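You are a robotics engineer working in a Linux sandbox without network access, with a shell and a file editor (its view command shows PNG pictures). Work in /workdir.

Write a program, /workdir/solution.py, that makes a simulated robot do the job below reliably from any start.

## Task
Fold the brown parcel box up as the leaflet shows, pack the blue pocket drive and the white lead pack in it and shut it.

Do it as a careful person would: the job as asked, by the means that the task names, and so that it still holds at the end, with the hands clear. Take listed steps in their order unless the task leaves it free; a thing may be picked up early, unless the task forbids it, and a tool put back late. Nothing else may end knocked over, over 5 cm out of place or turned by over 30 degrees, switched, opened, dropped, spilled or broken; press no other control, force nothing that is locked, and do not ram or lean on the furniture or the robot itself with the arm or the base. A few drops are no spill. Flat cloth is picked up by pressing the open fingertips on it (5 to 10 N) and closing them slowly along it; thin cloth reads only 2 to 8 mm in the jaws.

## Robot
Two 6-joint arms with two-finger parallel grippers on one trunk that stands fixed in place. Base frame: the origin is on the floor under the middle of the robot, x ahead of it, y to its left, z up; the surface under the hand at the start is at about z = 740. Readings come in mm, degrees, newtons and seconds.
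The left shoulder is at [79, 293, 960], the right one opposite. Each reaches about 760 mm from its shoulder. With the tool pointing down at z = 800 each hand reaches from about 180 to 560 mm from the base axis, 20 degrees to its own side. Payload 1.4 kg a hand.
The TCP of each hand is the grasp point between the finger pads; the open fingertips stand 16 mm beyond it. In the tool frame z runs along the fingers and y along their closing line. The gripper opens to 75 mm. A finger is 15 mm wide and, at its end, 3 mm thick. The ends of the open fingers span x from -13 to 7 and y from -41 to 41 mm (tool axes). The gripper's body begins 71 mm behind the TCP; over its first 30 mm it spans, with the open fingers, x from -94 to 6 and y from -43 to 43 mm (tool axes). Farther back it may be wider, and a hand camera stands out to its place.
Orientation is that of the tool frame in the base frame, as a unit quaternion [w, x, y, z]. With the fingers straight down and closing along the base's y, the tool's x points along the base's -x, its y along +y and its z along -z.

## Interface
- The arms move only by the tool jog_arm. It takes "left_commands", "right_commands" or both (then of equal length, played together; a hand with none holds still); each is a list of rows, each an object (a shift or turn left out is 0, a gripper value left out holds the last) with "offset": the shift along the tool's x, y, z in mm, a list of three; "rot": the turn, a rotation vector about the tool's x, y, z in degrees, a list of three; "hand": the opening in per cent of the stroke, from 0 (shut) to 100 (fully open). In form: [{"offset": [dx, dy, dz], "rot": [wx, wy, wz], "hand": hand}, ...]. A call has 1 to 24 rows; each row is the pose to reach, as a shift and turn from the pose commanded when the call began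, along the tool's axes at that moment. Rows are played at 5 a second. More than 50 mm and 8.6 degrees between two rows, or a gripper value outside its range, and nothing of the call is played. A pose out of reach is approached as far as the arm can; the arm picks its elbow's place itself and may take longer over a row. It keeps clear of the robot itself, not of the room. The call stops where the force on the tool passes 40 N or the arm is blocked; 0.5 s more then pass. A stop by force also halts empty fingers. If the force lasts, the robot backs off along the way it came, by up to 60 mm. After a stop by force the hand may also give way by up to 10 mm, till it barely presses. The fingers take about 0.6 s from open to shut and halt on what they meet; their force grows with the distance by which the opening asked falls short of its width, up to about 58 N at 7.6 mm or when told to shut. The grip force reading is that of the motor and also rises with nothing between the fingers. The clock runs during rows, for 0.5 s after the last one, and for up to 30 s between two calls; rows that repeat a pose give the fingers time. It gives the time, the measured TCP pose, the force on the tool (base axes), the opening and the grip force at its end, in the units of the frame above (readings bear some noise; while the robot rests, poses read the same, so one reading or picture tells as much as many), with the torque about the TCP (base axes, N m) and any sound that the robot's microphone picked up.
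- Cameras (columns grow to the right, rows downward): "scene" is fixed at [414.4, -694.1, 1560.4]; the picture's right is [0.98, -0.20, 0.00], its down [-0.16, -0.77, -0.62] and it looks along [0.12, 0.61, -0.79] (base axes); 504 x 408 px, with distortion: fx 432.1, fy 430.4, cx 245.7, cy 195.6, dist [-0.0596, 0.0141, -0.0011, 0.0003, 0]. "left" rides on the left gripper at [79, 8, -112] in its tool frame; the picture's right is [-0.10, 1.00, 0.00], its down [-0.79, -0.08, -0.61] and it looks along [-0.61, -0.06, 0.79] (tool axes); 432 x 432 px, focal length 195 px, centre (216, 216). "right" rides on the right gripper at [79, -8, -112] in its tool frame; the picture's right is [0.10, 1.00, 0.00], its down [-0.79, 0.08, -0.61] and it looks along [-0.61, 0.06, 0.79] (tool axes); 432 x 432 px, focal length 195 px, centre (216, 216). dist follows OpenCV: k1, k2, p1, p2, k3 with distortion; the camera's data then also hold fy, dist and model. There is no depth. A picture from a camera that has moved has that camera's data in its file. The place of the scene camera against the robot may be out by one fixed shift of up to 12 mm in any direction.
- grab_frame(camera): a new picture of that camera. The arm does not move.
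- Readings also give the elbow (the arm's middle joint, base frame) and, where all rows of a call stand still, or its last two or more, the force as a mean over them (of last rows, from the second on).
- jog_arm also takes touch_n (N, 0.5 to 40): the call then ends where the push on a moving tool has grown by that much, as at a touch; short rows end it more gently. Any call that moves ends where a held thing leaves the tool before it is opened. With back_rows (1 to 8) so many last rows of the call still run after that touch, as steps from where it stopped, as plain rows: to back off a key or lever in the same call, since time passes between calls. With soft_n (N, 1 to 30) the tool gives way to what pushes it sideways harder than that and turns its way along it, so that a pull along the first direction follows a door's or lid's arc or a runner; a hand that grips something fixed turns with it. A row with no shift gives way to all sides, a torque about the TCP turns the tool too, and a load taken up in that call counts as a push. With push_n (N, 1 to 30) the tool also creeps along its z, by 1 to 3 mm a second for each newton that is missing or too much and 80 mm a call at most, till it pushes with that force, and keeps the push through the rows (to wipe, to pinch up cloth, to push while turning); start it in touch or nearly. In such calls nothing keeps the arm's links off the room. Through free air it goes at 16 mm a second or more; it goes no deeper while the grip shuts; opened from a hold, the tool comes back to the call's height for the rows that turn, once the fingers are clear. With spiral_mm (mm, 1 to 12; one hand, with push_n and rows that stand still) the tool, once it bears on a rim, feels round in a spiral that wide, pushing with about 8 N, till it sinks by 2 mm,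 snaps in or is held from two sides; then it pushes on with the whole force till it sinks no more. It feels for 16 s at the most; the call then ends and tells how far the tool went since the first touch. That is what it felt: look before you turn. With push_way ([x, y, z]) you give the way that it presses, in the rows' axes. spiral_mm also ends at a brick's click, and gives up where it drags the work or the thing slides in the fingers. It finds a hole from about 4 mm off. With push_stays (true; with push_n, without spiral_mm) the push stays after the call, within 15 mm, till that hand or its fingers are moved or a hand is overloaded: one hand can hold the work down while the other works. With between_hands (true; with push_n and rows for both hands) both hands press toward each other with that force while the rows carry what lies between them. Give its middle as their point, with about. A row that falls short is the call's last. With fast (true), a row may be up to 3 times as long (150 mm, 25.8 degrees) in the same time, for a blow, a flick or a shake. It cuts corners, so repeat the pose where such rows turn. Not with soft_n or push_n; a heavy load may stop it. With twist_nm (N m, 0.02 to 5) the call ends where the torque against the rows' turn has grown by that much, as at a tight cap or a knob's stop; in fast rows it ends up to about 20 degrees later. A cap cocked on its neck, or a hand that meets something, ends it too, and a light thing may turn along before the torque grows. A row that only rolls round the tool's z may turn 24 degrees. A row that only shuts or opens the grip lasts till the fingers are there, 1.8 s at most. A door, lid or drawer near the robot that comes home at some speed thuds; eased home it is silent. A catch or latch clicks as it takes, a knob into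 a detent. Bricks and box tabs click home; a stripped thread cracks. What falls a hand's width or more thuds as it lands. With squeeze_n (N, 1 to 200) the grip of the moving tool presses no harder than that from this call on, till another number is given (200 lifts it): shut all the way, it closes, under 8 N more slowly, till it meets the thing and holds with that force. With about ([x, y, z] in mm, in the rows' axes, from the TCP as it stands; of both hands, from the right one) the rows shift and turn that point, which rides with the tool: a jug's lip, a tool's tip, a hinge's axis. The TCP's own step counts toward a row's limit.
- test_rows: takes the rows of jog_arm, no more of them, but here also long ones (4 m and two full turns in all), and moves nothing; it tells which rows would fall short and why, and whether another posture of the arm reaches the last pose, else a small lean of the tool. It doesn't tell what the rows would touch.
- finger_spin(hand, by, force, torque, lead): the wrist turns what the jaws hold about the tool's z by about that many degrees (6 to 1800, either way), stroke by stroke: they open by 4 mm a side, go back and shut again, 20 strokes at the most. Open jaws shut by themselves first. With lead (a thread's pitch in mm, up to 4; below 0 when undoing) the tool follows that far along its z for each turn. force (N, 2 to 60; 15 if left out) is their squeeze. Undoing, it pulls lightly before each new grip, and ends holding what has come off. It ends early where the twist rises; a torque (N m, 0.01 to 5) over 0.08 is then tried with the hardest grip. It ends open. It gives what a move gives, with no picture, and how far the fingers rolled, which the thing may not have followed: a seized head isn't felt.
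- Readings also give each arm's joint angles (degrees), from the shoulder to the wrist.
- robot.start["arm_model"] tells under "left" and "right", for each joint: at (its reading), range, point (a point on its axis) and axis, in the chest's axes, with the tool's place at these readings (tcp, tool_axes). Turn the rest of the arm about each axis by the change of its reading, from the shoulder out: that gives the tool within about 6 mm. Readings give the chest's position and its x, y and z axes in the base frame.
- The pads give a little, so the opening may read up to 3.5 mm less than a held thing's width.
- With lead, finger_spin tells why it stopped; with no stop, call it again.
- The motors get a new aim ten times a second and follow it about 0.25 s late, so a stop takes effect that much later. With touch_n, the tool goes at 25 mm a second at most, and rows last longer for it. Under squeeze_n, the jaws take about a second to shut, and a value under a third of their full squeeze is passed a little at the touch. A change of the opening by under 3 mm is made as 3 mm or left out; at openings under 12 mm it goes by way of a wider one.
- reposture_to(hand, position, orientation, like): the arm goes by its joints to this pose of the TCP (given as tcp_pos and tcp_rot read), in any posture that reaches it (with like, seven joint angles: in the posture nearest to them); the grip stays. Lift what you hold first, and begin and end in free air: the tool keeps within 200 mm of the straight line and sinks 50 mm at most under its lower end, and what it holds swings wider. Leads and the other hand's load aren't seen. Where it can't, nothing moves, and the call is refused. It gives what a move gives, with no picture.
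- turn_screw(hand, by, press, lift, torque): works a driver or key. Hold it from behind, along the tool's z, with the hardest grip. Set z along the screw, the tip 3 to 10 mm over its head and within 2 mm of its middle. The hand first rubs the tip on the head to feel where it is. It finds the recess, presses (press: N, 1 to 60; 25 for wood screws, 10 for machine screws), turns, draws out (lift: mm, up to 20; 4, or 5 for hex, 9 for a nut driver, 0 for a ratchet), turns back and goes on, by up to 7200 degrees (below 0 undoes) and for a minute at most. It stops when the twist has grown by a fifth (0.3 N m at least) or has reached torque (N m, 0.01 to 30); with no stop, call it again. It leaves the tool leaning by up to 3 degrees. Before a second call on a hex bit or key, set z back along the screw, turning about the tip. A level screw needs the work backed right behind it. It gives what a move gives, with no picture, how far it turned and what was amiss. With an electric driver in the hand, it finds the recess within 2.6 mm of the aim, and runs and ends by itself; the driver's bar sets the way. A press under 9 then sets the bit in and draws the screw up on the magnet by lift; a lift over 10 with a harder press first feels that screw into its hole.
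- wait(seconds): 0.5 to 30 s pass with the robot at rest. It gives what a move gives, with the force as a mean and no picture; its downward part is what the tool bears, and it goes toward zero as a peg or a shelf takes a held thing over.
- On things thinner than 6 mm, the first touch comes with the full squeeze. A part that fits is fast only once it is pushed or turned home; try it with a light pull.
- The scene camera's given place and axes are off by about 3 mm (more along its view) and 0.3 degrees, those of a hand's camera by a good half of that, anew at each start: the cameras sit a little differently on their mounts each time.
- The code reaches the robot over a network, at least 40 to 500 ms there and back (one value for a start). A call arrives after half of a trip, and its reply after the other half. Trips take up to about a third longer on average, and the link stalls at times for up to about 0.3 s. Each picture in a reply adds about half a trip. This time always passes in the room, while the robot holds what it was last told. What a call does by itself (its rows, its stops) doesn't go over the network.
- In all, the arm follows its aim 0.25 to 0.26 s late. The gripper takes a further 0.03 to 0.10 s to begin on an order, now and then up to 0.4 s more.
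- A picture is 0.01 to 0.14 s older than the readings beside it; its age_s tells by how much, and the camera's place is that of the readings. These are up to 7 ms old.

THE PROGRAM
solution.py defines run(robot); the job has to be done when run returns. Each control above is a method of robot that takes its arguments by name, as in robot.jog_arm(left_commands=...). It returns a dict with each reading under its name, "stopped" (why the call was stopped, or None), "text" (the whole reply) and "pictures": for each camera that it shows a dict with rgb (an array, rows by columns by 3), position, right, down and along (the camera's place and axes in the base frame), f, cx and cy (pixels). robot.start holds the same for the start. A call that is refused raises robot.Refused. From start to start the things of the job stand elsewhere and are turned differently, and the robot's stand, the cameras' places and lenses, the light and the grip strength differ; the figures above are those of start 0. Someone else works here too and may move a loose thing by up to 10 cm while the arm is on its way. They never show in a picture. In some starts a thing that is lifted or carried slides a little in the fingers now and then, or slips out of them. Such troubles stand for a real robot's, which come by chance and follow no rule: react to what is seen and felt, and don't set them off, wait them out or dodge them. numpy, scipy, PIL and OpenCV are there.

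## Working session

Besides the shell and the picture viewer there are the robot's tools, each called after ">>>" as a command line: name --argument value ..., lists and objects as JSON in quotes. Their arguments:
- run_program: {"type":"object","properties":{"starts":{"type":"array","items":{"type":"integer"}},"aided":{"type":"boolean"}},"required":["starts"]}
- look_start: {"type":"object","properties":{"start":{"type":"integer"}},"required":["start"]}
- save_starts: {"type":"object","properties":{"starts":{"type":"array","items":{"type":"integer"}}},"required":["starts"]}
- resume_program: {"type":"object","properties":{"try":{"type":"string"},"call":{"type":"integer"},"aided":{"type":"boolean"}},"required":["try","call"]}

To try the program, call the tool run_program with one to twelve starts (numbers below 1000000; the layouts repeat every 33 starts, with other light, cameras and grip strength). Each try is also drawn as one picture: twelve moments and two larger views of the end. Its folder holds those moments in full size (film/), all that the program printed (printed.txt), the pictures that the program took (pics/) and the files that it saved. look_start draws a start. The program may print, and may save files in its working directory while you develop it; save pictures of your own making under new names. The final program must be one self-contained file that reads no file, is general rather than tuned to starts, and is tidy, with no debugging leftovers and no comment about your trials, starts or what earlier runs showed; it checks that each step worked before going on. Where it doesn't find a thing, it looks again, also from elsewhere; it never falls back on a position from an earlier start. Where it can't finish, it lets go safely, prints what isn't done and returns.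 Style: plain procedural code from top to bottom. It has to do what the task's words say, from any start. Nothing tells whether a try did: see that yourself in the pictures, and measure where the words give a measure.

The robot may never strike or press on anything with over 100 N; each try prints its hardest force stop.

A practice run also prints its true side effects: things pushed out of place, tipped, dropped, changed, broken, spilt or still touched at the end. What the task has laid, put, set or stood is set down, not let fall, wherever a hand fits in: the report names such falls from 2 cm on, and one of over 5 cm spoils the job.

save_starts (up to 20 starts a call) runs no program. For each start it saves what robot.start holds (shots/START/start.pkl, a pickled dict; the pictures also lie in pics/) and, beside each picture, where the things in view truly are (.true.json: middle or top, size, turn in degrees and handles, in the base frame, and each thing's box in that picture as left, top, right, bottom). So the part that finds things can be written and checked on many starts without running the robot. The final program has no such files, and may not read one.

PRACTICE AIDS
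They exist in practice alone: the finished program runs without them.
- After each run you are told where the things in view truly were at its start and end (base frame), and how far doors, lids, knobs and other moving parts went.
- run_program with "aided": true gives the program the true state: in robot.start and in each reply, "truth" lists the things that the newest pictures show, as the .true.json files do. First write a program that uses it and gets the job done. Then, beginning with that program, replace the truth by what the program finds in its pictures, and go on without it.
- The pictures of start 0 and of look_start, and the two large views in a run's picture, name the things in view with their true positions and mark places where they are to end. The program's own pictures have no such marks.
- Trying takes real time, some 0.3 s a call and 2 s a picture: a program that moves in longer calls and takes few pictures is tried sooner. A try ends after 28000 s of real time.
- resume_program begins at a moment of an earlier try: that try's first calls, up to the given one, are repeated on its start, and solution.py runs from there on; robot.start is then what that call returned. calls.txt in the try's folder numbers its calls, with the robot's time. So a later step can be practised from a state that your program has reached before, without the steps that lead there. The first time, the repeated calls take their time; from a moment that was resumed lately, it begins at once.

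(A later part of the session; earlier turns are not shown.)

```bash
cd /workdir && cat f/a_geometry.py f/d_motion.py
```

```text
"""Folds a parcel box from its flat blank, packs the drive and the lead pack in it and shuts it."""
import re
from contextlib import suppress

import cv2
import numpy as np
from scipy.optimize import least_squares
from scipy.spatial.transform import Rotation

X, Y, Z = np.eye(3)
NONE = np.zeros(3)
HANDS = ('left', 'right')
SIDE = {'left': 1.0, 'right': -1.0}
TABLE = 740.0
TIP = 16.0
OPEN = 75.0

# What is known during a run: the robot, its last reply, the commanded poses, the fitted arms, the things.
S = {}


class Failed(Exception):
    """A step that did not work."""


# ---------------------------------------------------------------- geometry

def sin(degrees):
    return np.sin(np.radians(degrees))


def cos(degrees):
    return np.cos(np.radians(degrees))


def bearing(y, x):
    return np.degrees(np.arctan2(y, x))


def wrapped(degrees):
    return (degrees + 180) % 360 - 180


def dot(a, b):
    return (a * b).sum(-1)


def unit(v):
    return np.asarray(v, float) / (np.linalg.norm(v, axis=-1, keepdims=True) + 1e-12)


def turn(axis, degrees=1.0):
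    return cv2.Rodrigues(np.radians(degrees) * np.asarray(axis, float))[0]


def turn_vector(R):
    return np.degrees(Rotation.from_matrix(R).as_rotvec())


def frame(p=NONE, R=np.eye(3)):
    T = np.eye(4)
    T[:3, :3], T[:3, 3] = R, p
    return T


def inv(T):
    return frame(-T[:3, :3].T @ T[:3, 3], T[:3, :3].T)


def at(T, points):
    return np.asarray(points, float) @ T[:3, :3].T + T[:3, 3]


def blend(A, B, t):
    R = A[:3, :3] @ turn(turn_vector(A[:3, :3].T @ B[:3, :3]), t)
    return frame(A[:3, 3] + t * (B[:3, 3] - A[:3, 3]), R)


def apart(A, B):
    return np.linalg.norm(A[:3, 3] - B[:3, 3]), np.linalg.norm(turn_vector(A[:3, :3].T @ B[:3, :3]))


def on_table(places, flip=1.0):
    """Frames on the table for places (x, y, heading); a flip of -1 mirrors the frame's x."""
    x, y, heading = np.moveaxis(np.asarray(places, float), -1, 0)
    T = np.tile(np.eye(4), x.shape + (1, 1))
    T[..., 0, 0], T[..., 1, 0] = flip * cos(heading), flip * sin(heading)
    T[..., 0, 1], T[..., 1, 1] = -sin(heading), cos(heading)
    T[..., 0, 3], T[..., 1, 3], T[..., 2, 3] = x, y, TABLE
    return T


def lattice(*ranges):
    return np.stack(np.meshgrid(*ranges, indexing='ij'), -1).reshape(-1, len(ranges)).astype(float)


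def around(reach, step):
    return np.arange(-int(reach / step), int(reach / step) + 1) * float(step)


def tool_axes(camera_side, lean=0.0):
    """Axes of a tool that points down, its camera to that side and its top leaning the same way."""
    x = unit(camera_side)
    return turn(np.cross(Z, x), lean) @ np.column_stack([x, np.cross(-Z, x), -Z])


def touch(point, R, gap=0.0, push=NONE, way=X, across=-3.0, jaws=None):
    """A waypoint: of jaws open by gap, the fingertip that lies that way is at the point and pushes so there."""
    point = np.asarray(point, float)
    pose = frame(point - R @ (across, np.sign(R[:, 1] @ way) * gap / 2, TIP), R)
    return dict(pose=pose, jaws=gap if jaws is None else jaws, push=np.asarray(push, float), point=point)


def moved(T, waypoint):
    """The waypoint carried along by T; a mirroring T swaps the fingers."""
    pose = T @ waypoint['pose'] @ np.diag([1, np.sign(np.linalg.det(T)), 1, 1])
    return dict(waypoint, pose=pose, push=T[:3, :3] @ waypoint['push'], point=at(T, waypoint['point']))


def beside(waypoint, shift, jaws=None):
    """The waypoint shifted, with no push."""
    return dict(moved(frame(shift), waypoint), push=NONE, jaws=waypoint['jaws'] if jaws is None else jaws)


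# ---------------------------------------------------------------- the arms

UPPER, FORE, WRIST, FORE_BEND = 264.0, 252.2, 74.0, 103.77
WRIST_IN_TOOL = np.array([-44.0, 0.0, -166.3])
LOW = np.array([-140.0, -88.0, 16.0, -88.0, -88.0, -118.0])
HIGH = np.array([140.0, 118.0, 175.0, 88.0, 88.0, 118.0])
LONGEST, STAND = 514.0, 162.0
TOOL_CORNERS = np.array([(105, 0, -112), (-94, 45, -85), (-94, -45, -85), (0, 70, -60), (0, -70, -60)])

# What is fitted for each arm: joint offsets, shift and tilt of its mount, turn and shift of its camera.
ARM_MEAN = np.array([0, 0.5, 0, 0, 0, 0] + [0, 0, -2] + [0, -1.0] + [0, 0, 0] + [0, 0, 0], float)
ARM_SPREAD = np.array([1.5, 1, 1, 3, 3, 3] + [10, 6, 4] + [0.3, 0.4] + [0.2] * 3 + [1.5] * 3, float)

# Degrees for each N m: what a joint bends unread, and what its motor yields; then its play in degrees.
SAG = np.array([0.03, 0.03, 0.06, 0.2, 0.38, 0.12])
GIVE = np.array([0.22, 0.19, 0.28, 4.4, 4.8, 4.6])
PLAY = np.array([0.0, 0.0, 0.0, 0.1, 0.12, 0.2])


def arm_base(hand):
    return np.array([60.0, 300.0 * SIDE[hand], 960.0])


def chain(hand, q):
    """Points and axes of the six joints, and the tool's pose."""
    out, across, _ = turn(Z, q[0]).T
    rise = np.array([90 - q[1], FORE_BEND - q[1] - q[2], 90 - q[1] - q[2] - q[3]])
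    links = np.outer(cos(rise), out) + np.outer(sin(rise), Z)
    shoulder = arm_base(hand) + 20 * out
    elbow = shoulder + UPPER * links[0]
    knuckle = elbow + FORE * links[1]
    wrist = knuckle + WRIST * links[2]
    hinge = sin(rise[2]) * out - cos(rise[2]) * Z
    R = np.column_stack([hinge, across, links[2]]) @ turn(X, q[4]) @ turn(Z, q[5])
    points = np.array([arm_base(hand), shoulder, elbow, knuckle, wrist, wrist])
    return points, np.array([Z, across, across, across, hinge, R[:, 2]]), frame(wrist - R @ WRIST_IN_TOOL, R)


def joints_for(hand, T):
    """Joint angles for tool poses, and by how many mm the arm could stretch farther."""
    R = T[..., :3, :3]
    wrist = R @ WRIST_IN_TOOL + T[..., :3, 3] - arm_base(hand)
    out = unit(wrist * (1, 1, 0))
    across = np.cross(Z, out)
    lean = np.clip(dot(R[..., 2], across), -0.9999, 0.9999)
    link = unit(R[..., 2] - lean[..., None] * across)
    hinge = np.cross(across, link)
    knuckle = wrist - WRIST * link
    r, h = dot(knuckle, out) - 20, knuckle[..., 2]
    d = np.clip(np.hypot(r, h), 20, UPPER + FORE - 0.01)
    q1 = 90 - bearing(h, r) - np.degrees(np.arccos((UPPER**2 + d**2 - FORE**2) / (2 * UPPER * d)))
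    q2 = np.degrees(np.arccos((d**2 - UPPER**2 - FORE**2) / (2 * UPPER * FORE))) + FORE_BEND - 90
    pitch = wrapped(bearing(link[..., 2], dot(link, out)) + 90) - 90
    q = np.stack([bearing(out[..., 1], out[..., 0]), q1, q2, 90 - q1 - q2 - pitch, -np.degrees(np.arcsin(lean)),
                  bearing(-dot(R[..., 1], hinge), dot(R[..., 0], hinge))], -1)
    return q, LONGEST - np.hypot(r, h)


def joint_errors(hand, q, fit):
    """True minus read joint angles: offsets, and sag and play under the arm's weight."""
    points, axes, T = chain(hand, q)
    centres = np.array([points[0], (points[1] + points[2]) / 2, (points[2] + points[3]) / 2,
                        (points[3] + points[4]) / 2, at(T, (-44, 0, -150)), at(T, (-35, 0, -85))])
    weights = np.triu(np.tile([0.0, 14.7, 9.8, 4.9, 3.9, 6.9], (6, 1)))
    lever = (weights @ centres - weights.sum(1)[:, None] * points) / 1000
    torque = lever[:, 0] * axes[:, 1] - lever[:, 1] * axes[:, 0]
    return fit[:6] + SAG * torque + PLAY * np.tanh(torque / 0.05)


def mount(hand, fit):
    return frame(arm_base(hand) + fit[6:9], turn((*fit[9:11], 0))) @ frame(-arm_base(hand))


def true_pose(hand, read, fit):
    q = joints_for(hand, read)[0]
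    return mount(hand, fit) @ chain(hand, q + joint_errors(hand, q, fit))[2]


def command_for(hand, waypoint):
    """The pose to command so that the soft arm truly stands at the waypoint and pushes as it says."""
    fit = S['fit'][hand]
    back = inv(mount(hand, fit))
    q = joints_for(hand, back @ waypoint['pose'])[0]
    points, axes, _ = chain(hand, q)
    torque = dot(np.cross(at(back, waypoint['point']) - points, waypoint['push']), axes) / 1000
    return chain(hand, np.clip(q - joint_errors(hand, q, fit) + GIVE * torque, LOW, HIGH))[2]


def reach_margin(hand, T):
    """How far true tool poses are from the arm's limits and the robot's stand, in degrees or steps of 3 mm."""
    fit = S['fit'][hand]
    q, stretch = joints_for(hand, inv(mount(hand, fit)) @ T)
    q = q - fit[:6]
    nearest = (T[..., 0, :3] @ TOOL_CORNERS.T).min(-1) + T[..., 0, 3]
    return np.minimum(np.minimum(q - LOW, HIGH - q).min(-1), np.minimum(stretch, nearest - STAND) / 3)


def read_pose(reply, hand):
    w, x, y, z = reply[hand + '_tcp_rot']
    return frame(reply[hand + '_tcp_pos'], Rotation.from_quat([x, y, z, w]).as_matrix())
# ---------------------------------------------------------------- moving

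def call(name, **arguments):
    try:
        reply = getattr(S['robot'], name)(**arguments)
    except S['robot'].Refused as refusal:
        raise Failed(f'a call was refused ({refusal})')
    if name != 'grab_frame':
        S['reply'] = reply
    S['clicks'] += str(reply.get('heard', '')).count('click')
    return reply


def play(moves, mm=40.0, rest=1, **options):
    """Runs the hands through their lists of (commanded pose, jaws) together, in rows of mm at the most."""
    rows = {hand: [(S['command'][hand], S['jaws'][hand])] for hand in moves}
    for i in range(max(map(len, moves.values())) + rest):
        legs = {hand: (rows[hand][-1], path[min(i, len(path) - 1)]) for hand, path in moves.items()}
        n = int(max(max(np.divide(apart(a[0], b[0]), (mm, 8.2))) for a, b in legs.values())) + 1
        for hand, (a, b) in legs.items():
            rows[hand] += [(blend(a[0], b[0], t), a[1] + t * (b[1] - a[1])) for t in np.arange(1, n + 1) / n]
    rows = {hand: path[1:] for hand, path in rows.items()}
    while all(rows.values()):
        for hand, path in rows.items():
            steps = [(inv(S['command'][hand]) @ T, jaws) for T, jaws in path[:24]]
            options[hand + '_commands'] = [dict(offset=D[:3, 3].tolist(), rot=turn_vector(D[:3, :3]).tolist(),
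                                                hand=float(np.clip(100 * jaws / OPEN, 0, 100))) for D, jaws in steps]
        reply = call('jog_arm', **options)
        stop = reply['stopped'] or ''
        row = re.search(r'row (\d+)', stop)
        done = int(row.group(1)) if row else len(steps)
        short = max([0.0] + [float(n) for n in re.findall(r'short by ([\d.]+) mm', reply['text'])])
        S['trail'].append({hand: [(S['command'][hand], S['jaws'][hand])] + path[:max(done - 2, 0) if stop else done]
                           for hand, path in rows.items()})
        for hand, path in rows.items():
            S['command'][hand], S['jaws'][hand] = path[done - 1]
            if stop or short > 10:
                S['command'][hand] = read_pose(reply, hand)
            if stop or short or 'push_n' in options:
                S['adrift'].add(hand)
            rows[hand] = path[done:] or (path[-1:] if stop else [])
        if short > 10:
            raise Failed('a pose was out of reach')
        if stop and 'left the tool' not in stop:
            S['stops'] += 1
            raise Failed(stop)
        if stop and S['carrying']:
            S['trail'] = []
            raise Failed(stop)
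        if stop:
            return play(rows, mm, 0, **options)


def follow(paths, mm=40.0, rest=1, **options):
    """Runs the hands through waypoints given in the box's frame."""
    B = pose_of(S['box'])
    follow_in_room({hand: [moved(B, point) for point in path] for hand, path in paths.items()}, mm, rest, **options)


def follow_in_room(paths, mm=40.0, rest=1, **options):
    play({hand: [(command_for(hand, point), point['jaws']) for point in path] for hand, path in paths.items()},
         mm, rest, **options)


def anchor(hand):
    """Rows count from the commanded pose, which pushes and stops alter: in free air, sets it anew."""
    reply = S['reply']
    distance, angle = apart(read_pose(reply, hand), S['command'][hand])
    if hand in S['adrift'] or distance > 5 or angle > 1.5:
        S['command'][hand] = read_pose(reply, hand)
        S['adrift'].discard(hand)
        with suppress(Failed):
            call('reposture_to', hand=hand, position=list(reply[hand + '_tcp_pos']),
                 orientation=list(reply[hand + '_tcp_rot']), like=list(reply[hand + '_joint angles']))


def forget_trail(hand):
    for moves in S['trail']:
        moves.pop(hand, None)


def travel(hand, waypoint):
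    """Goes through free air to a waypoint in the room: by the joints, and without sinking on the way."""
    for _ in range(2):
        forget_trail(hand)
        anchor(hand)
        ends = [S['command'][hand], command_for(hand, waypoint)]
        if max(apart(*ends)) < 0.5 and S['jaws'][hand] == waypoint['jaws']:
            return
        start, end = (joints_for(hand, T)[0] for T in ends)
        n = int(max(np.abs(end - start).max() / 6, apart(*ends)[0] / 40)) + 2
        poses = [chain(hand, q)[2] for q in np.linspace(start, end, n)]
        for T, z in zip(poses, np.linspace(ends[0][2, 3], ends[1][2, 3], n)):
            T[2, 3] = max(T[2, 3], z)
        play({hand: [(T, waypoint['jaws']) for T in poses[1:]]}, 49)
    forget_trail(hand)


def go_to(hand, waypoint):
    travel(hand, moved(pose_of(S['box']), waypoint))


def hand_now(hand):
    """The waypoint at which the hand stands."""
    T = true_pose(hand, read_pose(S['reply'], hand), S['fit'][hand])
    return touch(at(T, (-3, 0, TIP)), T[:3, :3], jaws=S['jaws'][hand])


def above(hand, waypoint, height):
    """The waypoint at that height: straight up, or a little toward the shoulder where the arm is stretched."""
    climb, inward = TABLE + height - waypoint['point'][2], unit((arm_base(hand) - waypoint['point']) * (1, 1, 0))
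    tops = [beside(waypoint, climb * Z + shift * inward) for shift in (0, 15, 30, 60, 90)]
    return tops[np.minimum(reach_margin(hand, np.array([top['pose'] for top in tops])), 1).argmax()]


def rise(hand, height):
    here = hand_now(hand)
    if here['point'][2] < TABLE + height - 5:
        follow_in_room({hand: [above(hand, here, height)]}, 30)


def free_height():
    """A height at which a hand passes over all of the box."""
    return max(110.0, points_of(S['box'])[:, 2].max() + 40)


def park(hand):
    spot = touch((300, 380 * SIDE[hand], TABLE + 190), tool_axes((-1, SIDE[hand], 0)), jaws=OPEN)
    if np.linalg.norm(hand_now(hand)['point'] - spot['point']) > 30:
        rise(hand, min(free_height(), 190))
        travel(hand, spot)


def other(hand):
    return HANDS[hand == 'left']


def back_off():
    """After a step went wrong: the hands go back the way they came, till they are in free air again."""
    S['carrying'] = False
    for moves in [moves for moves in S['trail'][::-1] if moves]:
        with suppress(Failed):
            play({hand: rows[::-1] for hand, rows in moves.items()}, 49, 0)
    S['trail'] = []


def until(what, done, act, tries):
    """Acts and looks again till the step is seen to be done."""
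    for left in range(tries, -1, -1):
        try:
            S['trail'] = []
            if done():
                return
            if left:
                act()
        except Failed as trouble:
            print(f'{what}: {trouble}.')
            back_off()
    raise Failed(what + ' did not work')
```

```bash
cd /workdir && cat f/z_run.py f/x_dev.py f/x_e5.py mk.py && python3 mock.py 0 3 22 2>&1 | tail -40
```

```text
# ---------------------------------------------------------------- the job

def begin(robot):
    cameras = {name: new_view(picture)['pose'] for name, picture in robot.start['pictures'].items()}
    poses = {hand: read_pose(robot.start, hand) for hand in HANDS}
    S.clear()
    S.update(robot=robot, reply=robot.start, command=poses, jaws={hand: OPEN for hand in HANDS},
             fit={hand: ARM_MEAN for hand in HANDS}, camera={hand: inv(poses[hand]) @ cameras[hand] for hand in HANDS},
             box=new_box(), views=[], trail=[], adrift=set(), clicks=0, stops=0, carrying=False, calibrated=False,
             items=[new_item('lead pack', 'white', 100, 50, 20), new_item('pocket drive', 'blue', 98, 54, 17)])
    S['camera']['scene'] = cameras['scene']


def look_around():
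    until('Calibrating the arms', lambda: S['calibrated'], calibrate, 3)
    survey()
    S['box']['flip'] = 1.0 if cos(S['box']['place'][2]) < 0 else -1.0
    S['front hand'], S['back hand'] = HANDS[::int(S['box']['flip'])]


def clear_the_table():
    jobs = [ear_needs(end, s) for end in MARK for s in MARK] + [front_needs()]
    choose_home(jobs)
    zone = np.vstack([swept_points(job) for job in jobs])
    zone = at(on_table(S['home'], S['box']['flip']), zone[zone[:, 2] < 30])
    for item in sorted(S['items'], key=lambda item: item['place'][0]):
        set_aside(item, zone)


def fold_sides():
    fold_alone('side-', 81.5, 14)
    fold_alone('side+', 81.5, 14)


def fold_ears():
    for end in (-1, 1):
        for s in (1, -1):
            fold_ear(end, s)


def fold_flap_and_wings():
    fold_alone('flap', 44, 10)
    fold_alone('wing+', 83, 12)
    fold_alone('wing-', 83, 12)


def pack_items():
    for item, s in zip(S['items'], (-1, 1)):
        pack_item(item, s)


STEPS = [look_around, clear_the_table, fold_sides, fold_ears, fold_front, fold_flap_and_wings, raise_back, pack_items,
         shut_lid]


def run(robot):
    begin(robot)
    for k, step in enumerate(STEPS):
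        try:
            step()
        except Failed as trouble:
            print(f'Stopped: {trouble}. Not done:', ', '.join(left.__name__.replace('_', ' ') for left in STEPS[k:]))
            break
    else:
        print('The box is folded, packed and shut.')
    for hand in HANDS:
        with suppress(Failed):
            park(hand)
# ---- dev hooks (not part of the final program)
import sys,pickle,time,zlib,base64,traceback,os
np.set_printoptions(suppress=True,linewidth=220,precision=1)
_f=open('out.txt','w');_p=print
def print(*a): _p(*a,file=_f,flush=True)
SHORT={'right side':'side+','left side':'side-','right front ear':'front ear+','left front ear':'front ear-','right back ear':'back ear+','left back ear':'back ear-','front wall':'front','wall top':'top','inner wall':'inner','back wall':'back','lid':'lid','lid flap':'flap','right lid wing':'wing+','left lid wing':'wing-'}
D=dict(looks=[],n=0,calls=[],shots=[],A={},P={},off=np.zeros(3))
def _truth(r):
    for t in r.get('truth') or []:
        if 'now' in t:
            n=SHORT.get(t['name'][17:],t['name'])
            D['A'][n]=t['now']
        elif 'centre' in t: D['P'][t['name']]=np.array([*t['centre'][:2],t['yaw'],t['centre'][2]-740,t.get('tilt',0)])
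def TA():
    sw=str.maketrans('+-','-+') if S['box']['flip']<0 else {}
    return {k.translate(sw):v for k,v in D['A'].items()}
def ab(n): return n.replace('front ear','fe').replace('back ear','be').replace('side','s').replace('wing','w').replace('front','F').replace('inner','I').replace('top','T').replace('back','B').replace('lid','L').replace('flap','fl')
def state_line(only=None): return ' '.join(f'{ab(k)}{v:.0f}' if k[-1] not in '+-' else f'{ab(k)}:{v:.0f}' for k,v in sorted(TA().items()) if abs(v)>1.5 and (only is None or only(k)))
_call=call
def call(name,**a):
    r=_call(name,**a);D['n']+=1;_truth(r)
    if name=='grab_frame':
        D['shots'].append(dict(n=D['n'],cam=a['camera'],pic=r['pictures'][a['camera']],A=TA(),P=dict(D['P']),fit=dict(S['fit']),camera=dict(S['camera']),place=S['box']['place'],angles=dict(S['box']['angles']),flip=S['box']['flip']))
    else:
        fr=sys._getframe(1);who=[]
        while fr:
            if fr.f_code.co_name not in('play','follow','follow_in_room','until','<lambda>','run','<listcomp>','<dictcomp>','_run','w'): who.append(fr.f_code.co_name+':'+str(fr.f_lineno))
            if fr.f_code.co_name=='run': break
            fr=fr.f_back
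        B=pose_of(S['box']) if S['box']['place'] is not None else np.eye(4);tips={}
        for h in HANDS:
            if h+'_commands' in a: tips[h]=(at(inv(B),hand_now(h)['point']),B[:3,:3].T@r[h+'_contact_force'],r[h+'_finger_gap'],r[h+'_grasp_force'])
        odd=[l[:200] for l in r['text'].split('\n') if 'reach' in l or 'stopped' in l or 'heard' in l]
        D['calls'].append(dict(n=D['n'],t=r['time_s'],who=who[:3],tips=tips,A=TA(),P=dict(D['P']),odd=odd,place=S['box']['place']))
        if odd: print('  !!',D['n'],who[:2],odd)
    return r
def perr(thing,name,half=False):
    if name not in D['P']: return ''
    e=thing['place']-D['P'][name][:3]
    e[2]=wrapped(2*(e[2]-90))/2 if half else wrapped(e[2])
    return e
_shoot=shoot
def shoot(c):
    v=_shoot(c);v['n']=D['n'];return v
_follow_box=follow_box
def follow_box(views,creases,reach):
    b=S['box'];D['looks'].append(dict(n=[v['n'] for v in views],creases=dict(creases),reach=reach,place=b['place'],angles=dict(b['angles']),flip=b['flip'],off=D['off'],A=TA(),P=dict(D['P'])))
    ok=_follow_box(views,creases,reach);A=TA()
    print(D['n'],'t%.0f'%S['reply']['time_s'],'look' if ok else 'LOOK FAILED',b['place'].round().astype(int),'err',perr(b,'brown parcel box')-D['off'] if A else '',' '.join(f"{ab(k)}={b['angles'][k]:.0f}({A.get(k,0):.0f})" for k in creases))
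    return ok
_fit_arms=fit_arms
def fit_arms(s,r):
    D['mis']=_fit_arms(s,r);D['sight']=s;return D['mis']
_calibrate=calibrate
def calibrate():
    try: _calibrate()
    finally:
        if D['P']: D['off']=perr(S['box'],'brown parcel box')
        print('calibrated t',S['reply']['time_s'],'off',D['off'],'n',''.join(o['hand'][0] for o in D.get('sight',[])),'mis',D.get('mis',np.zeros(1)).round())
def save_state(k):
    st={key:v for key,v in S.items() if key not in('robot','reply','views','trail')}
    pickle.dump(dict(S=st,k=k,n=D['n'],off=D['off'],t=S['reply']['time_s']),open(f'state{k}.pkl','wb'))
def run(robot):
    RESUME,AT=min(RESUMES,key=lambda r:abs(r[0]-robot.start['time_s']))[1:] if RESUMES else (None,None)
    if RESUME: robot.start=robot.wait(seconds=.5);S.update(robot=robot,reply=robot.start,views=[])
    else: begin(robot)
    _truth(robot.start);k0=0;t0=time.time()
    try:
        if RESUME:
            R=pickle.loads(zlib.decompress(base64.b64decode(RESUME)));S.update(R['S']);S.setdefault('adrift',set());S.setdefault('stops',0);S['trail']=[];k0=R['k'];D['n']=R['n']+1;D['off']=R['off']
            if AT:
                D['n']=AT[0]+1;S['box']['place']=np.array(AT[1][:3])+D['off'];S['box']['angles'].update({k:v for k,v in AT[2].items() if k in S['box']['angles']});S['box']['place'][2]=S['box']['place'][2]%360 if S['box']['flip']>0 else S['box']['place'][2]
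                S['command']={h:read_pose(robot.start,h) for h in HANDS};S['jaws']={h:min(robot.start[h+'_finger_gap'],75) for h in HANDS}
                if AT[3] is not None: k0=AT[3]
        for k,step in enumerate(STEPS):
            if k<k0: continue
            if k>=STOP: break
            save_state(k);print('==',k,step.__name__,'call',D['n'],'t',S['reply']['time_s'],state_line());step()
        else: k+=1;[park(h) for h in HANDS]
        save_state(k);print('END t',S['reply']['time_s'],state_line(),{n[:5]:p for n,p in D['P'].items()})
    except Exception:
        e=sys.exc_info()[1];print('FAILED',e if isinstance(e,Failed) else traceback.format_exc()[-900:],state_line())
    print('real',round(time.time()-t0))
    pickle.dump(D['shots'],open('shots.pkl','wb'));pickle.dump(D['calls'],open('calls.pkl','wb'));pickle.dump(D['looks'],open('looks.pkl','wb'))
def ear_try(end,s,d=35,force=20,lead=0,z=28,top=174,tag=''):
    box=S['box'];name,holder,worker,clamp,sweep,squeeze,back=ear_job(end,s)
    tilt=85.5;R=hand_axes(worker,25) if s>0 else hand_axes(worker,27,12);hinge=np.array([s*(HALF_X+45*cos(tilt)),end*EAR_Y,z])
    def swing(angle,effort=1.0):
        along,off=np.array([-s*sin(angle),end*cos(angle),0]),np.array([s*cos(angle),end*sin(angle),0])
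        point=hinge+np.interp(angle,(100,140),(35,d))*along+(1.5+13*max(cos(angle),0)+12*abs(sin(angle)))*off
        gap=s*(hinge-point)[0]+1.5
        if angle<140: gap=np.clip(gap+np.interp(angle,(110,140),(20,0)),20,OPEN)
        return touch(point,R,gap,-effort*np.interp(angle,(0,90,130,145),(0,2,2.4,0))*off-effort*np.interp(angle,(120,145),(0,lead))*end*Y,-s*X)
    squeeze=[swing(a) for a in np.linspace(105,top,8)];back=[swing(a,0) for a in np.linspace(top,70,7)[1:]];back+=[beside(back[-1],50*Z)]
    def rep(t,w):
        B=inv(pose_of(box));h=hand_now(worker);r=S['reply'];mid=at(w['pose'],(-3,0,TIP))
        print('  ',t,'mid',at(B,h['point']),'want',mid,'gap %.0f/%.0f want %.0f'%(r[worker+'_finger_gap'],r[worker+'_grasp_force'],w['jaws']),'F',B[:3,:3]@r[worker+'_contact_force'],'ear %.0f side %.0f'%(TA()[name],TA()['side'+MARK[s]]))
    print(name,d,force,lead,z,top,box['place'])
    make_room(worker);go_to(holder,clamp[0]);follow({holder:clamp[:3]},30);follow({holder:clamp[3:4]*4+clamp[4:]},squeeze_n=200)
    go_to(worker,sweep[0]);follow({worker:sweep})
    follow({worker:squeeze[:5]},squeeze_n=force);rep('144',squeeze[4])
    follow({worker:squeeze[5:]+squeeze[-1:]*3});rep('top',squeeze[-1])
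    follow({worker:back});box['angles'][name]=75.
    follow({holder:[clamp[3],beside(clamp[3],NONE,20),clamp[2],clamp[2],clamp[0]]})
    look_with_both({name:(50,100)})
def exp():
    fold_alone('side+',80,6)
    look_with_both({});ready_for([ear_needs(1,1)])
    ear_try(1,1);ear_try(1,1,lead=4);ear_try(1,1,force=40);ear_try(1,1,d=45,force=40,lead=4)
    raise Failed('end')
STEPS[2]=exp
# mk.py [final] [stop=K] [res=RUNDIR:K[:CALL[:STEP]],...] [extra=NAME]: build solution.py from f/
import sys,glob,pickle,zlib,base64,py_compile,re
a=dict(x.split('=') if '=' in x else (x,1) for x in sys.argv[1:])
parts=[p for p in sorted(glob.glob('/workdir/f/*.py')) if '/x_' not in p]
s='\n\n\n'.join(open(p).read().rstrip() for p in parts)+'\n'
if 'final' not in a:
    RS=[]
    for spec in a['res'].split(',') if 'res' in a else []:
        d,k,*more=spec.split(':');d=(glob.glob(f'/workdir/runs/{d}') or glob.glob(f'/workdir/runs/{d}*'))[0]
        raw=open(f'{d}/state{k}.pkl','rb').read();st=pickle.loads(raw);AT=None;t=st['t'];n=st['n']
        if more:
            n=int(more[0]);c=[c for c in pickle.load(open(d+'/calls.pkl','rb')) if c['n']<=n][-1];t=c['t']
            AT=(n,c['P']['brown parcel box'].tolist(),{k:float(v) for k,v in c['A'].items()},int(more[1]) if more[1:] else None)
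        print('resume',d.split('/')[-1],'call',n,'t',t,[l for l in open(d+'/calls.txt') if l.startswith(f"{n} ")])
        RS.append((t,base64.b64encode(zlib.compress(raw)).decode(),AT))
    s+='\n\n'+open('/workdir/f/x_dev.py').read()+f"\nSTOP={a.get('stop',99)}\nRESUMES={RS!r}\n"
    if 'extra' in a: s+=open(f"/workdir/f/x_{a['extra']}.py").read()
open('/workdir/solution.py','w').write(s);py_compile.compile('/workdir/solution.py',doraise=True)
0 |1 home[396 -84 180] |2 drag_[386 -100 167] |3 carry[396 -84 180] |4 |5 |6 |7 move_[433 -88 0] pull_[563 136 115] move_[361 -88 0] |8 carry[396 -84 174]  t 950 pics 71 cpu 6
3 |1 move_[350 345 15] move_[500 300 75] home[396 -84 0] |2 drag_[410 -112 19] carry[388 -108 12] |3 |4 |5 carry[396 -84 0] |6 carry[388 -48 -12] |7 move_[425 -52 -12] move_[355 -37 -12] |8  t 1029 pics 72 cpu 15
22 |1 home[428 -48 180] |2 drag_[394 -136 210] carry[412 -108 162] carry[401 -24 191] carry[396 12 204] |3 carry[428 -36 180] |4 |5 carry[428 -48 174] |6 carry[428 -48 180] |7 pull_[535 131 160] move_[465 -52 0] move_[393 -52 0] |8  t 1024 pics 75 cpu 18
```

```bash
cd /workdir && python3 mk.py res=070_start3:2:180 stop=7 && cat f/e_look.py f/f_place.py
```

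```text
resume 070_start3 call 180 t 382.4 ['180 382.4 s grab_frame\n']
# ---------------------------------------------------------------- looking

def camera_at(hand, read, fit):
    return true_pose(hand, read, fit) @ S['camera'][hand] @ frame(fit[14:17], turn(fit[11:14]))


def shoot(camera):
    view = new_view(call('grab_frame', camera=camera)['pictures'][camera])
    if camera == 'scene':
        return dict(view, pose=S['camera']['scene'])
    read = view['pose'] @ inv(S['camera'][camera])
    return dict(view, hand=camera, read=read, pose=camera_at(camera, read, S['fit'][camera]))


def view_from(hand, point, side, height):
    """Takes a picture with the fingers over the point and the camera on that side, or from as near as the arm gets."""
    toward = unit((arm_base(hand) - point) * (1, 1, 0))
    options = [touch((*(point + shift * toward)[:2], TABLE + height), tool_axes(unit(side) + swing * toward, lean), jaws=OPEN)
               for shift in (0, 30, 60, 100, 150, 200, -40, -80) for swing in (0, 0.4, 1, 3) for lean in (22, 10, 32)]
    margins = reach_margin(hand, np.array([option['pose'] for option in options]))
    rise(hand, min(height, free_height()))
    travel(hand, options[np.minimum(margins, 4).argmax()])
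    return shoot(hand)


def find_blank():
    """Finds the flat blank with the scene camera, looking again with the arms drawn back where it is not clear."""
    box = S['box']
    for hand in (None,) + HANDS:
        if hand:
            park(hand)
        view = shoot('scene')
        box['place'], match = find_anywhere([view], box)
        if match > 0.4 and fit_outline([view], box, (6, 3, 3))[0] > 0.7:
            return view
    raise Failed('the blank was not found')


def calibration_poses(hand, count):
    """Poses from which the hand's camera sees the blank, as unlike one another in their joint angles as can be."""
    B, options = pose_of(S['box']), []
    for aim, swing, lean, roll, distance in lattice((-110, 0, 110, 210), range(0, 360, 30), (-20, 0, 20, 35),
                                                    (-30, 0, 30), (210, 260)):
        R = turn(Z, swing) @ turn(X, roll) @ tool_axes(X, lean)
        T = frame(at(B, (0, aim, 0)) - R @ (S['camera'][hand][:3, 3] + distance * unit((-0.15, 0, 1))), R)
        if at(T, (0, 0, TIP))[2] > TABLE + 65 and max(T[0, 3] - 20, at(T, WRIST_IN_TOOL)[0]) < min(B[0, 3] + 40, 500):
            options.append(T)
    options = np.array(options)
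    options = options[(reach_margin(hand, options) > 8) & (options[:, 0, 3] > 260)]
    q = joints_for(hand, options)[0] * (2, 1, 1, 1, 1.5, 0.6)
    chosen = [np.linalg.norm(q - q.mean(0), axis=1).argmin()]
    while len(chosen) < count:
        chosen.append(np.linalg.norm(q[:, None] - q[chosen], axis=2).min(1).argmax())
    chosen[1:] = sorted(chosen[1:], key=lambda k: q[k, 5])
    return [touch(at(T, (-3, 0, TIP)), T[:3, :3], jaws=OPEN) for T in options[chosen]]


def sight_blank(view, rough):
    """The blank's pose as the camera sees it, with the weights of its six parts; None where it is not seen well."""
    blank = dict(S['box'])
    search_place([view], blank, 80 if rough else 24, 12 if rough else 4)
    match, (V,), slopes = fit_outline([view], blank, (16, 10, 6, 3, 3) if rough else (8, 4, 3), None, 0.01, (5, 15))
    slopes = slopes[:, 3:]
    if match < 0.8 or len(slopes) < 60:
        return None
    spread, axes = np.linalg.eigh(np.linalg.inv(slopes.T @ slopes) * 0.25 + np.diag([0.1**2] * 3 + [0.5**2] * 3))
    return dict(hand=view['hand'], read=view['read'], V=V, weights=(axes / np.sqrt(spread)).T)


def fit_arms(sightings, rough_place):
    """Fits both arms' errors and the blank's place to all sightings of it; gives how badly each one fits."""
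    spread = np.concatenate([ARM_SPREAD, ARM_SPREAD, (8, 8, 0.5)])
    mean = np.concatenate([ARM_MEAN, ARM_MEAN, rough_place])

    def parts(x):
        values = mean + x * spread
        return dict(left=values[:17], right=values[17:34]), values[34:]

    def misfit(x):
        fits, place = parts(x)
        errors = []
        for one in sightings:
            E = inv(camera_at(one['hand'], one['read'], fits[one['hand']])) @ on_table(place) @ inv(one['V'])
            errors.append(one['weights'] @ np.concatenate([turn_vector(E[:3, :3]), E[:3, 3]]))
        return np.concatenate(errors + [x])

    start = (np.concatenate([S['fit']['left'], S['fit']['right'], S['box']['place']]) - mean) / spread
    result = least_squares(misfit, least_squares(misfit, start, max_nfev=3).x, loss='soft_l1', f_scale=2, max_nfev=8)
    S['fit'], S['box']['place'] = parts(result.x)
    return np.linalg.norm(result.fun[:6 * len(sightings)].reshape(-1, 6), axis=1)


def calibrate():
    """Learns where the hands truly are from pictures of the flat blank, which must lie still meanwhile."""
    box, sightings = S['box'], []
    find_blank()
    rough_place = box['place']
    for hand in HANDS[::-1]:
        park(other(hand))
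        for waypoint in calibration_poses(hand, 8):
            travel(hand, waypoint)
            known = sum(one['hand'] == hand for one in sightings)
            S['views'].append(shoot(hand))
            sighting = sight_blank(S['views'][-1], known < 3)
            if sighting:
                sightings.append(sighting)
                misfits = fit_arms(sightings, rough_place)
        park(hand)
        if sum(one['hand'] == hand for one in sightings) < 5:
            raise Failed(f'the {hand} camera saw too little of the blank')
    blank, view = dict(box, place=rough_place), shoot('scene')
    if fit_outline([view], blank, (6, 3))[0] < 0.6 or np.abs(blank['place'] - rough_place).max() > 4 or misfits.max() > 12:
        raise Failed('the blank was moved')
    S['camera']['scene'] = on_table(box['place']) @ inv(on_table(blank['place'])) @ S['camera']['scene']
    S['views'].append(dict(view, pose=S['camera']['scene']))
    S['calibrated'] = True


def follow_box(views, creases, reach):
    """Updates the box's place and those creases (name: least and greatest angle) from the views, if they fit."""
    box = dict(S['box'], angles=dict(S['box']['angles']))
    search_place(views, box, reach, reach / 3)
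    fit_outline(views, box, (5,), {name: 8.0 if name in creases else 2.0 for name in box['angles']})
    box['angles'] = dict(S['box']['angles'])
    for name, (low, high) in creases.items():
        search_crease(views, box, name, low, high)
    match = fit_outline(views, box, (4, 3), {name: 3.0 if name in creases else 1.5 for name in box['angles']})[0]
    if match > 0.78:
        S['box']['place'] = box['place']
        S['box']['angles'].update({name: box['angles'][name] for name in creases})
    return match > 0.78


def view_of_box(hand, y):
    B = pose_of(S['box'])
    return view_from(hand, at(B, (0, y, 0)), B[:3, 1] * (1 if hand == S['back hand'] else -1), free_height())


def look_at_box(spots, creases=None):
    """Looks from the spots (hand: y on the box); where the box is not found, from farther off and all around."""
    creases = creases or {}
    views = [view_of_box(hand, y) for hand, y in spots.items()]
    if follow_box(views, creases, 32):
        return
    for hand in HANDS:
        park(hand)
    B = pose_of(S['box'])
    views = [shoot('scene')] + [view_from(hand, B[:3, 3] + 170 * SIDE[hand] * Y, SIDE[hand] * Y, 200) for hand in HANDS]
    search_place(views, S['box'], 130, 45)
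    for hand in HANDS:
        park(hand)
    everything = {name: (-5, angle + 20) for name, angle in S['box']['angles'].items() if angle > 5}
    if not follow_box(views[1:] + [view_of_box(hand, y) for hand, y in spots.items()], {**everything, **creases}, 32):
        raise Failed('the box was not made out')


SURVEY = [('left', (420, 330)), ('left', (440, 130)), ('right', (420, -130)), ('right', (420, -400))]


def survey_view(hand, spot):
    return view_from(hand, np.array([*spot, TABLE]), SIDE[hand] * Y, 200)


def spot_item(item, views):
    """Takes the item's place from the view that shows it best, if one does."""
    place, match = max((find_anywhere([view], item) for view in views), key=lambda found: found[1])
    item['place'] = place if match > 0.55 else None
    return match > 0.55


def find_item(item):
    """Looks for an item, on the table or on the card, from one spot after another."""
    for hand, spot in SURVEY[:2] + [('left', (520, 200)), ('left', (330, 230)), ('left', (420, 0))] + SURVEY[2:]:
        park(other(hand))
        views = [survey_view(hand, spot), shoot('scene')]
        if spot_item(item, [dict(view, table=view['table'] + view['card']) for view in views]):
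            return
    raise Failed(f"the {item['name']} was not found")


def survey():
    """Finds the items, and charts how far each cell is from the table's rim and from what stands on the table."""
    for view in S['views']:
        if 'hand' in view:
            view['pose'] = camera_at(view['hand'], view['read'], S['fit'][view['hand']])
    views = []
    for hand, spot in SURVEY:
        park(other(hand))
        views.append(survey_view(hand, spot))
    free = (top_view(S['views'] + views, 'table') > 0.7).astype(np.uint8)
    for item in S['items']:
        if not spot_item(item, views[:2] + S['views'][-1:]):
            find_item(item)
    patches = cv2.connectedComponents(cv2.morphologyEx(free, cv2.MORPH_OPEN, np.ones((5, 5))))[1]
    large = (patches > 0) & (np.bincount(patches.ravel())[patches] > 600)
    top = cv2.fillConvexPoly(np.zeros_like(free), cv2.convexHull(cv2.findNonZero(large.astype(np.uint8))), 1)
    for thing in [S['box']] + S['items']:
        cells = (at(pose_of(thing), thing['points'])[:, :2] - CORNER) / CELL
        for k in range(len(thing['panels'])):
            cv2.fillConvexPoly(free, cv2.convexHull(cells[thing['owner'] == k, ::-1].astype(np.int32)), 1)
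    free = cv2.morphologyEx(cv2.morphologyEx(free, cv2.MORPH_CLOSE, np.ones((9, 9))) & top, cv2.MORPH_OPEN, np.ones((9, 9)))
    patches = cv2.connectedComponents(free)[1]
    free = (patches == np.bincount(patches[free > 0]).argmax()).astype(np.uint8)
    in_front = (free.cumsum(0) == 0) & (free.sum(0) > 25)
    for name, inside in (('footing', free), ('room', free | in_front)):
        inward, outward = (cv2.distanceTransform(part, cv2.DIST_L2, 5) for part in (inside, 1 - inside))
        S[name] = (inward - outward) * CELL
    S['views'] = []


def charted(name, points):
    cell = np.clip((points[..., :2] - CORNER) / CELL + 0.5, 0, np.array(CELLS) - 1).astype(int)
    return S[name][cell[..., 0], cell[..., 1]]
# ---------------------------------------------------------------- where the box has to lie

def spread_over(frames, points):
    return points @ frames[:, :3, :3].transpose(0, 2, 1) + frames[:, None, :3, 3]


def gap_to(item, points):
    """How far points in the room are from the item, seen from above."""
    return (np.abs(at(inv(pose_of(item)), points)[..., :2]) - item['half']).max(-1)


def swept_points(job):
    """Points of the box and of the hands during a job (hand: waypoints), in the box's frame."""
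    points = [points_of(S['box'])]
    for path in job.values():
        for waypoint in path[::3] + path[-1:]:
            tips = [(0, s * (waypoint['jaws'] / 2 + 5), TIP) for s in MARK]
            points.append(at(waypoint['pose'], np.vstack([TOOL_CORNERS, tips])))
    return np.vstack(points)


def job_margins(places, job, items):
    """For each place of the box, the least margin of a job: in reach, in room, and in table under what is pressed."""
    box = S['box']
    B = on_table(places, box['flip'])
    points = swept_points(job)
    spots = spread_over(B, points)
    pressed = [point['point'] for path in job.values() for point in path if point['push'][2] < -7]
    margins = [(charted('room', spots) + 0.3 * points[:, 2] - 6).min(1) / 3,
               (charted('footing', spread_over(B, np.array([NONE, 70 * Y]))).min(1) - 45) / 3]
    margins += [(gap_to(item, spots[:, points[:, 2] < 30]) - 8).min(1) / 3 for item in items if not item['floor']]
    if pressed:
        margins.append(charted('footing', spread_over(B, np.array(pressed))).min(1) / 3 - 2)
    for hand, path in job.items():
        poses = np.array([point['pose'] for point in path[::3] + path[-1:]]) @ np.diag([1, box['flip'], 1, 1])
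        margins.append(reach_margin(hand, B[:, None] @ poses).min(1))
    if len(job) > 1:
        margins.append(15 - np.abs(wrapped(places[:, 2] - 90 - 90 * box['flip'])))
    return np.min(margins, 0)


def place_distance(places, place):
    return np.hypot(np.linalg.norm(places[:, :2] - place[:2], axis=1), 3 * wrapped(places[:, 2] - place[2]))


def square_places(swing):
    return lattice(range(300, 530, 8), range(-300, 110, 12), 90 + 90 * S['box']['flip'] + around(swing, 6))


def choose_home(jobs):
    """The place that best suits all the jobs for two hands; one that is clear of the items if there is such."""
    places = square_places(6)
    places = places[np.abs(places[:, 1]) < 140]
    cost = 0.012 * place_distance(places, np.array([390, -80, 90 + 90 * S['box']['flip']]))
    for items in (S['items'], []):
        margins = np.array([job_margins(places, job, items) for job in jobs])
        best = (np.minimum(margins, 5).mean(0) + np.minimum(margins.min(0), 5) - cost).argmax()
        if margins[:, best].min() > 3:
            break
    S['home'] = places[best]


def drag(options, shift):
    """Presses with the best of the options (hand, waypoint in the room) and slides what lies under the fingers."""
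    def worth(option):
        hand, start = option
        trailing = (at(start['pose'], WRIST_IN_TOOL) - start['point']) @ unit(shift)
        ends = [start, beside(start, shift), beside(start, 70 * Z)]
        return min(reach_margin(hand, np.array([end['pose'] for end in ends])).min(), 6, trailing + 25,
                   charted('footing', np.array([end['point'] for end in ends])).min() / 6)

    hand, start = max(options, key=worth)
    if worth((hand, start)) < 0:
        return None
    park(other(hand))
    rise(hand, free_height())
    travel(hand, beside(start, 70 * Z))
    follow_in_room({hand: [beside(start, z * Z) for z in (10, 2)]}, 20)
    path = [beside(start, 2 * Z)] * 2 + [beside(start, shift + 2 * Z)]
    follow_in_room({hand: path}, 12, push_n=5, push_way=(start['pose'][:3, :3].T @ -Z).tolist())
    rise(hand, 70)
    return hand


def drag_blank(place):
    B, shift = pose_of(S['box']), np.array([*(place - S['box']['place'])[:2], 0])
    options = [(hand, touch(at(B, (x, y, CARD)), tool_axes(side * B[:3, 1], lean), jaws=OPEN))
               for lean in (0, 20) for x in (0, -35, 35) for y in (40, 0, 110, 190, -50)
               for hand in HANDS[::-1] for side in MARK]
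    for share in (1, 0.7, 0.4):
        hand = drag(options, 1.3 * share * shift + 18 * unit(shift))
        if hand:
            S['box']['place'] = S['box']['place'] + share * shift
            return hand
    raise Failed('the blank cannot be reached')


def carry_box(place):
    """Pinches a raised side wall and slides the box by it as far toward the place as the arm reaches."""
    box, options = S['box'], []
    change = np.append((place - box['place'])[:2], wrapped(place[2] - box['place'][2]))
    for share, lean, y, s, out, h in lattice((1, 0.7, 0.4), (0, 20), (0, -25, 25), (1, -1), (1, -1), (1, 0)):
        angle = box['angles']['side' + MARK[s]]
        if angle > 40:
            pinch = touch((s * HALF_X, y, 27), tool_axes(out * Y, lean))
            over = beside(pinch, (30 * s * cos(angle), 0, 0), 38)
            poses = on_table(box['place'] + np.outer(np.linspace(0, share, 8), change), box['flip'])
            path = [moved(B, beside(pinch, 2 * Z)) for B in poses]
            ends = [[moved(B, beside(over, z * Z)) for z in (60, 0)] for B in poses[[0, -1]]]
            margin = reach_margin(HANDS[int(h)], np.array([point['pose'] for point in path + ends[0] + ends[1]])).min()
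            options.append((min(margin, 4) + 3 * share, margin, HANDS[int(h)], share, path, ends))
    _, margin, hand, share, path, ends = max(options, key=lambda option: option[0])
    if margin < 0:
        raise Failed('the box cannot be reached')
    park(other(hand))
    rise(hand, free_height())
    travel(hand, beside(ends[0][0], Z * (free_height() - 100)))
    follow_in_room({hand: ends[0]}, 25)
    follow_in_room({hand: [beside(path[0], -2 * Z)]}, 10, 2, squeeze_n=200)
    follow_in_room({hand: path + [beside(path[-1], -2 * Z)]}, 20)
    box['place'] = box['place'] + share * change
    follow_in_room({hand: [beside(path[-1], -2 * Z, 8), ends[1][1], ends[1][1], ends[1][0]]}, 25)
    return hand


def ready_for(jobs):
    """Moves the box, if need be, to where one of these jobs can be done, and gives that job's number."""
    box = S['box']
    for moves in range(6):
        here = [job_margins(box['place'][None], job, S['items'])[0] for job in jobs]
        if max(here) >= 1.5:
            break
        walls = max(box['angles']['side+'], box['angles']['side-']) > 40
        places = square_places(30) if walls else lattice(range(290, 530, 8), range(-340, 110, 12), box['place'][2:])
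        margins = np.max([job_margins(places, job, S['items']) for job in jobs], 0)
        cost = 0.012 * place_distance(places, S['home']) + 0.006 * place_distance(places, box['place'])
        best = (np.minimum(margins, 6) + 2 * np.minimum(margins, 2.5) - cost).argmax()
        if margins[best] < max(here) + 1 or moves == 5:
            break
        hand = carry_box(places[best]) if walls else drag_blank(places[best])
        look_at_box({hand: 90 * outward(hand)[1]})
    if max(here) < -3:
        raise Failed('there is no place where the hands reach the box')
    return int(np.minimum(here, 2).argmax())


def outward(hand):
    """The way from the box to that hand's side of it, in the box's frame."""
    return Y if hand == S['back hand'] else -Y
```

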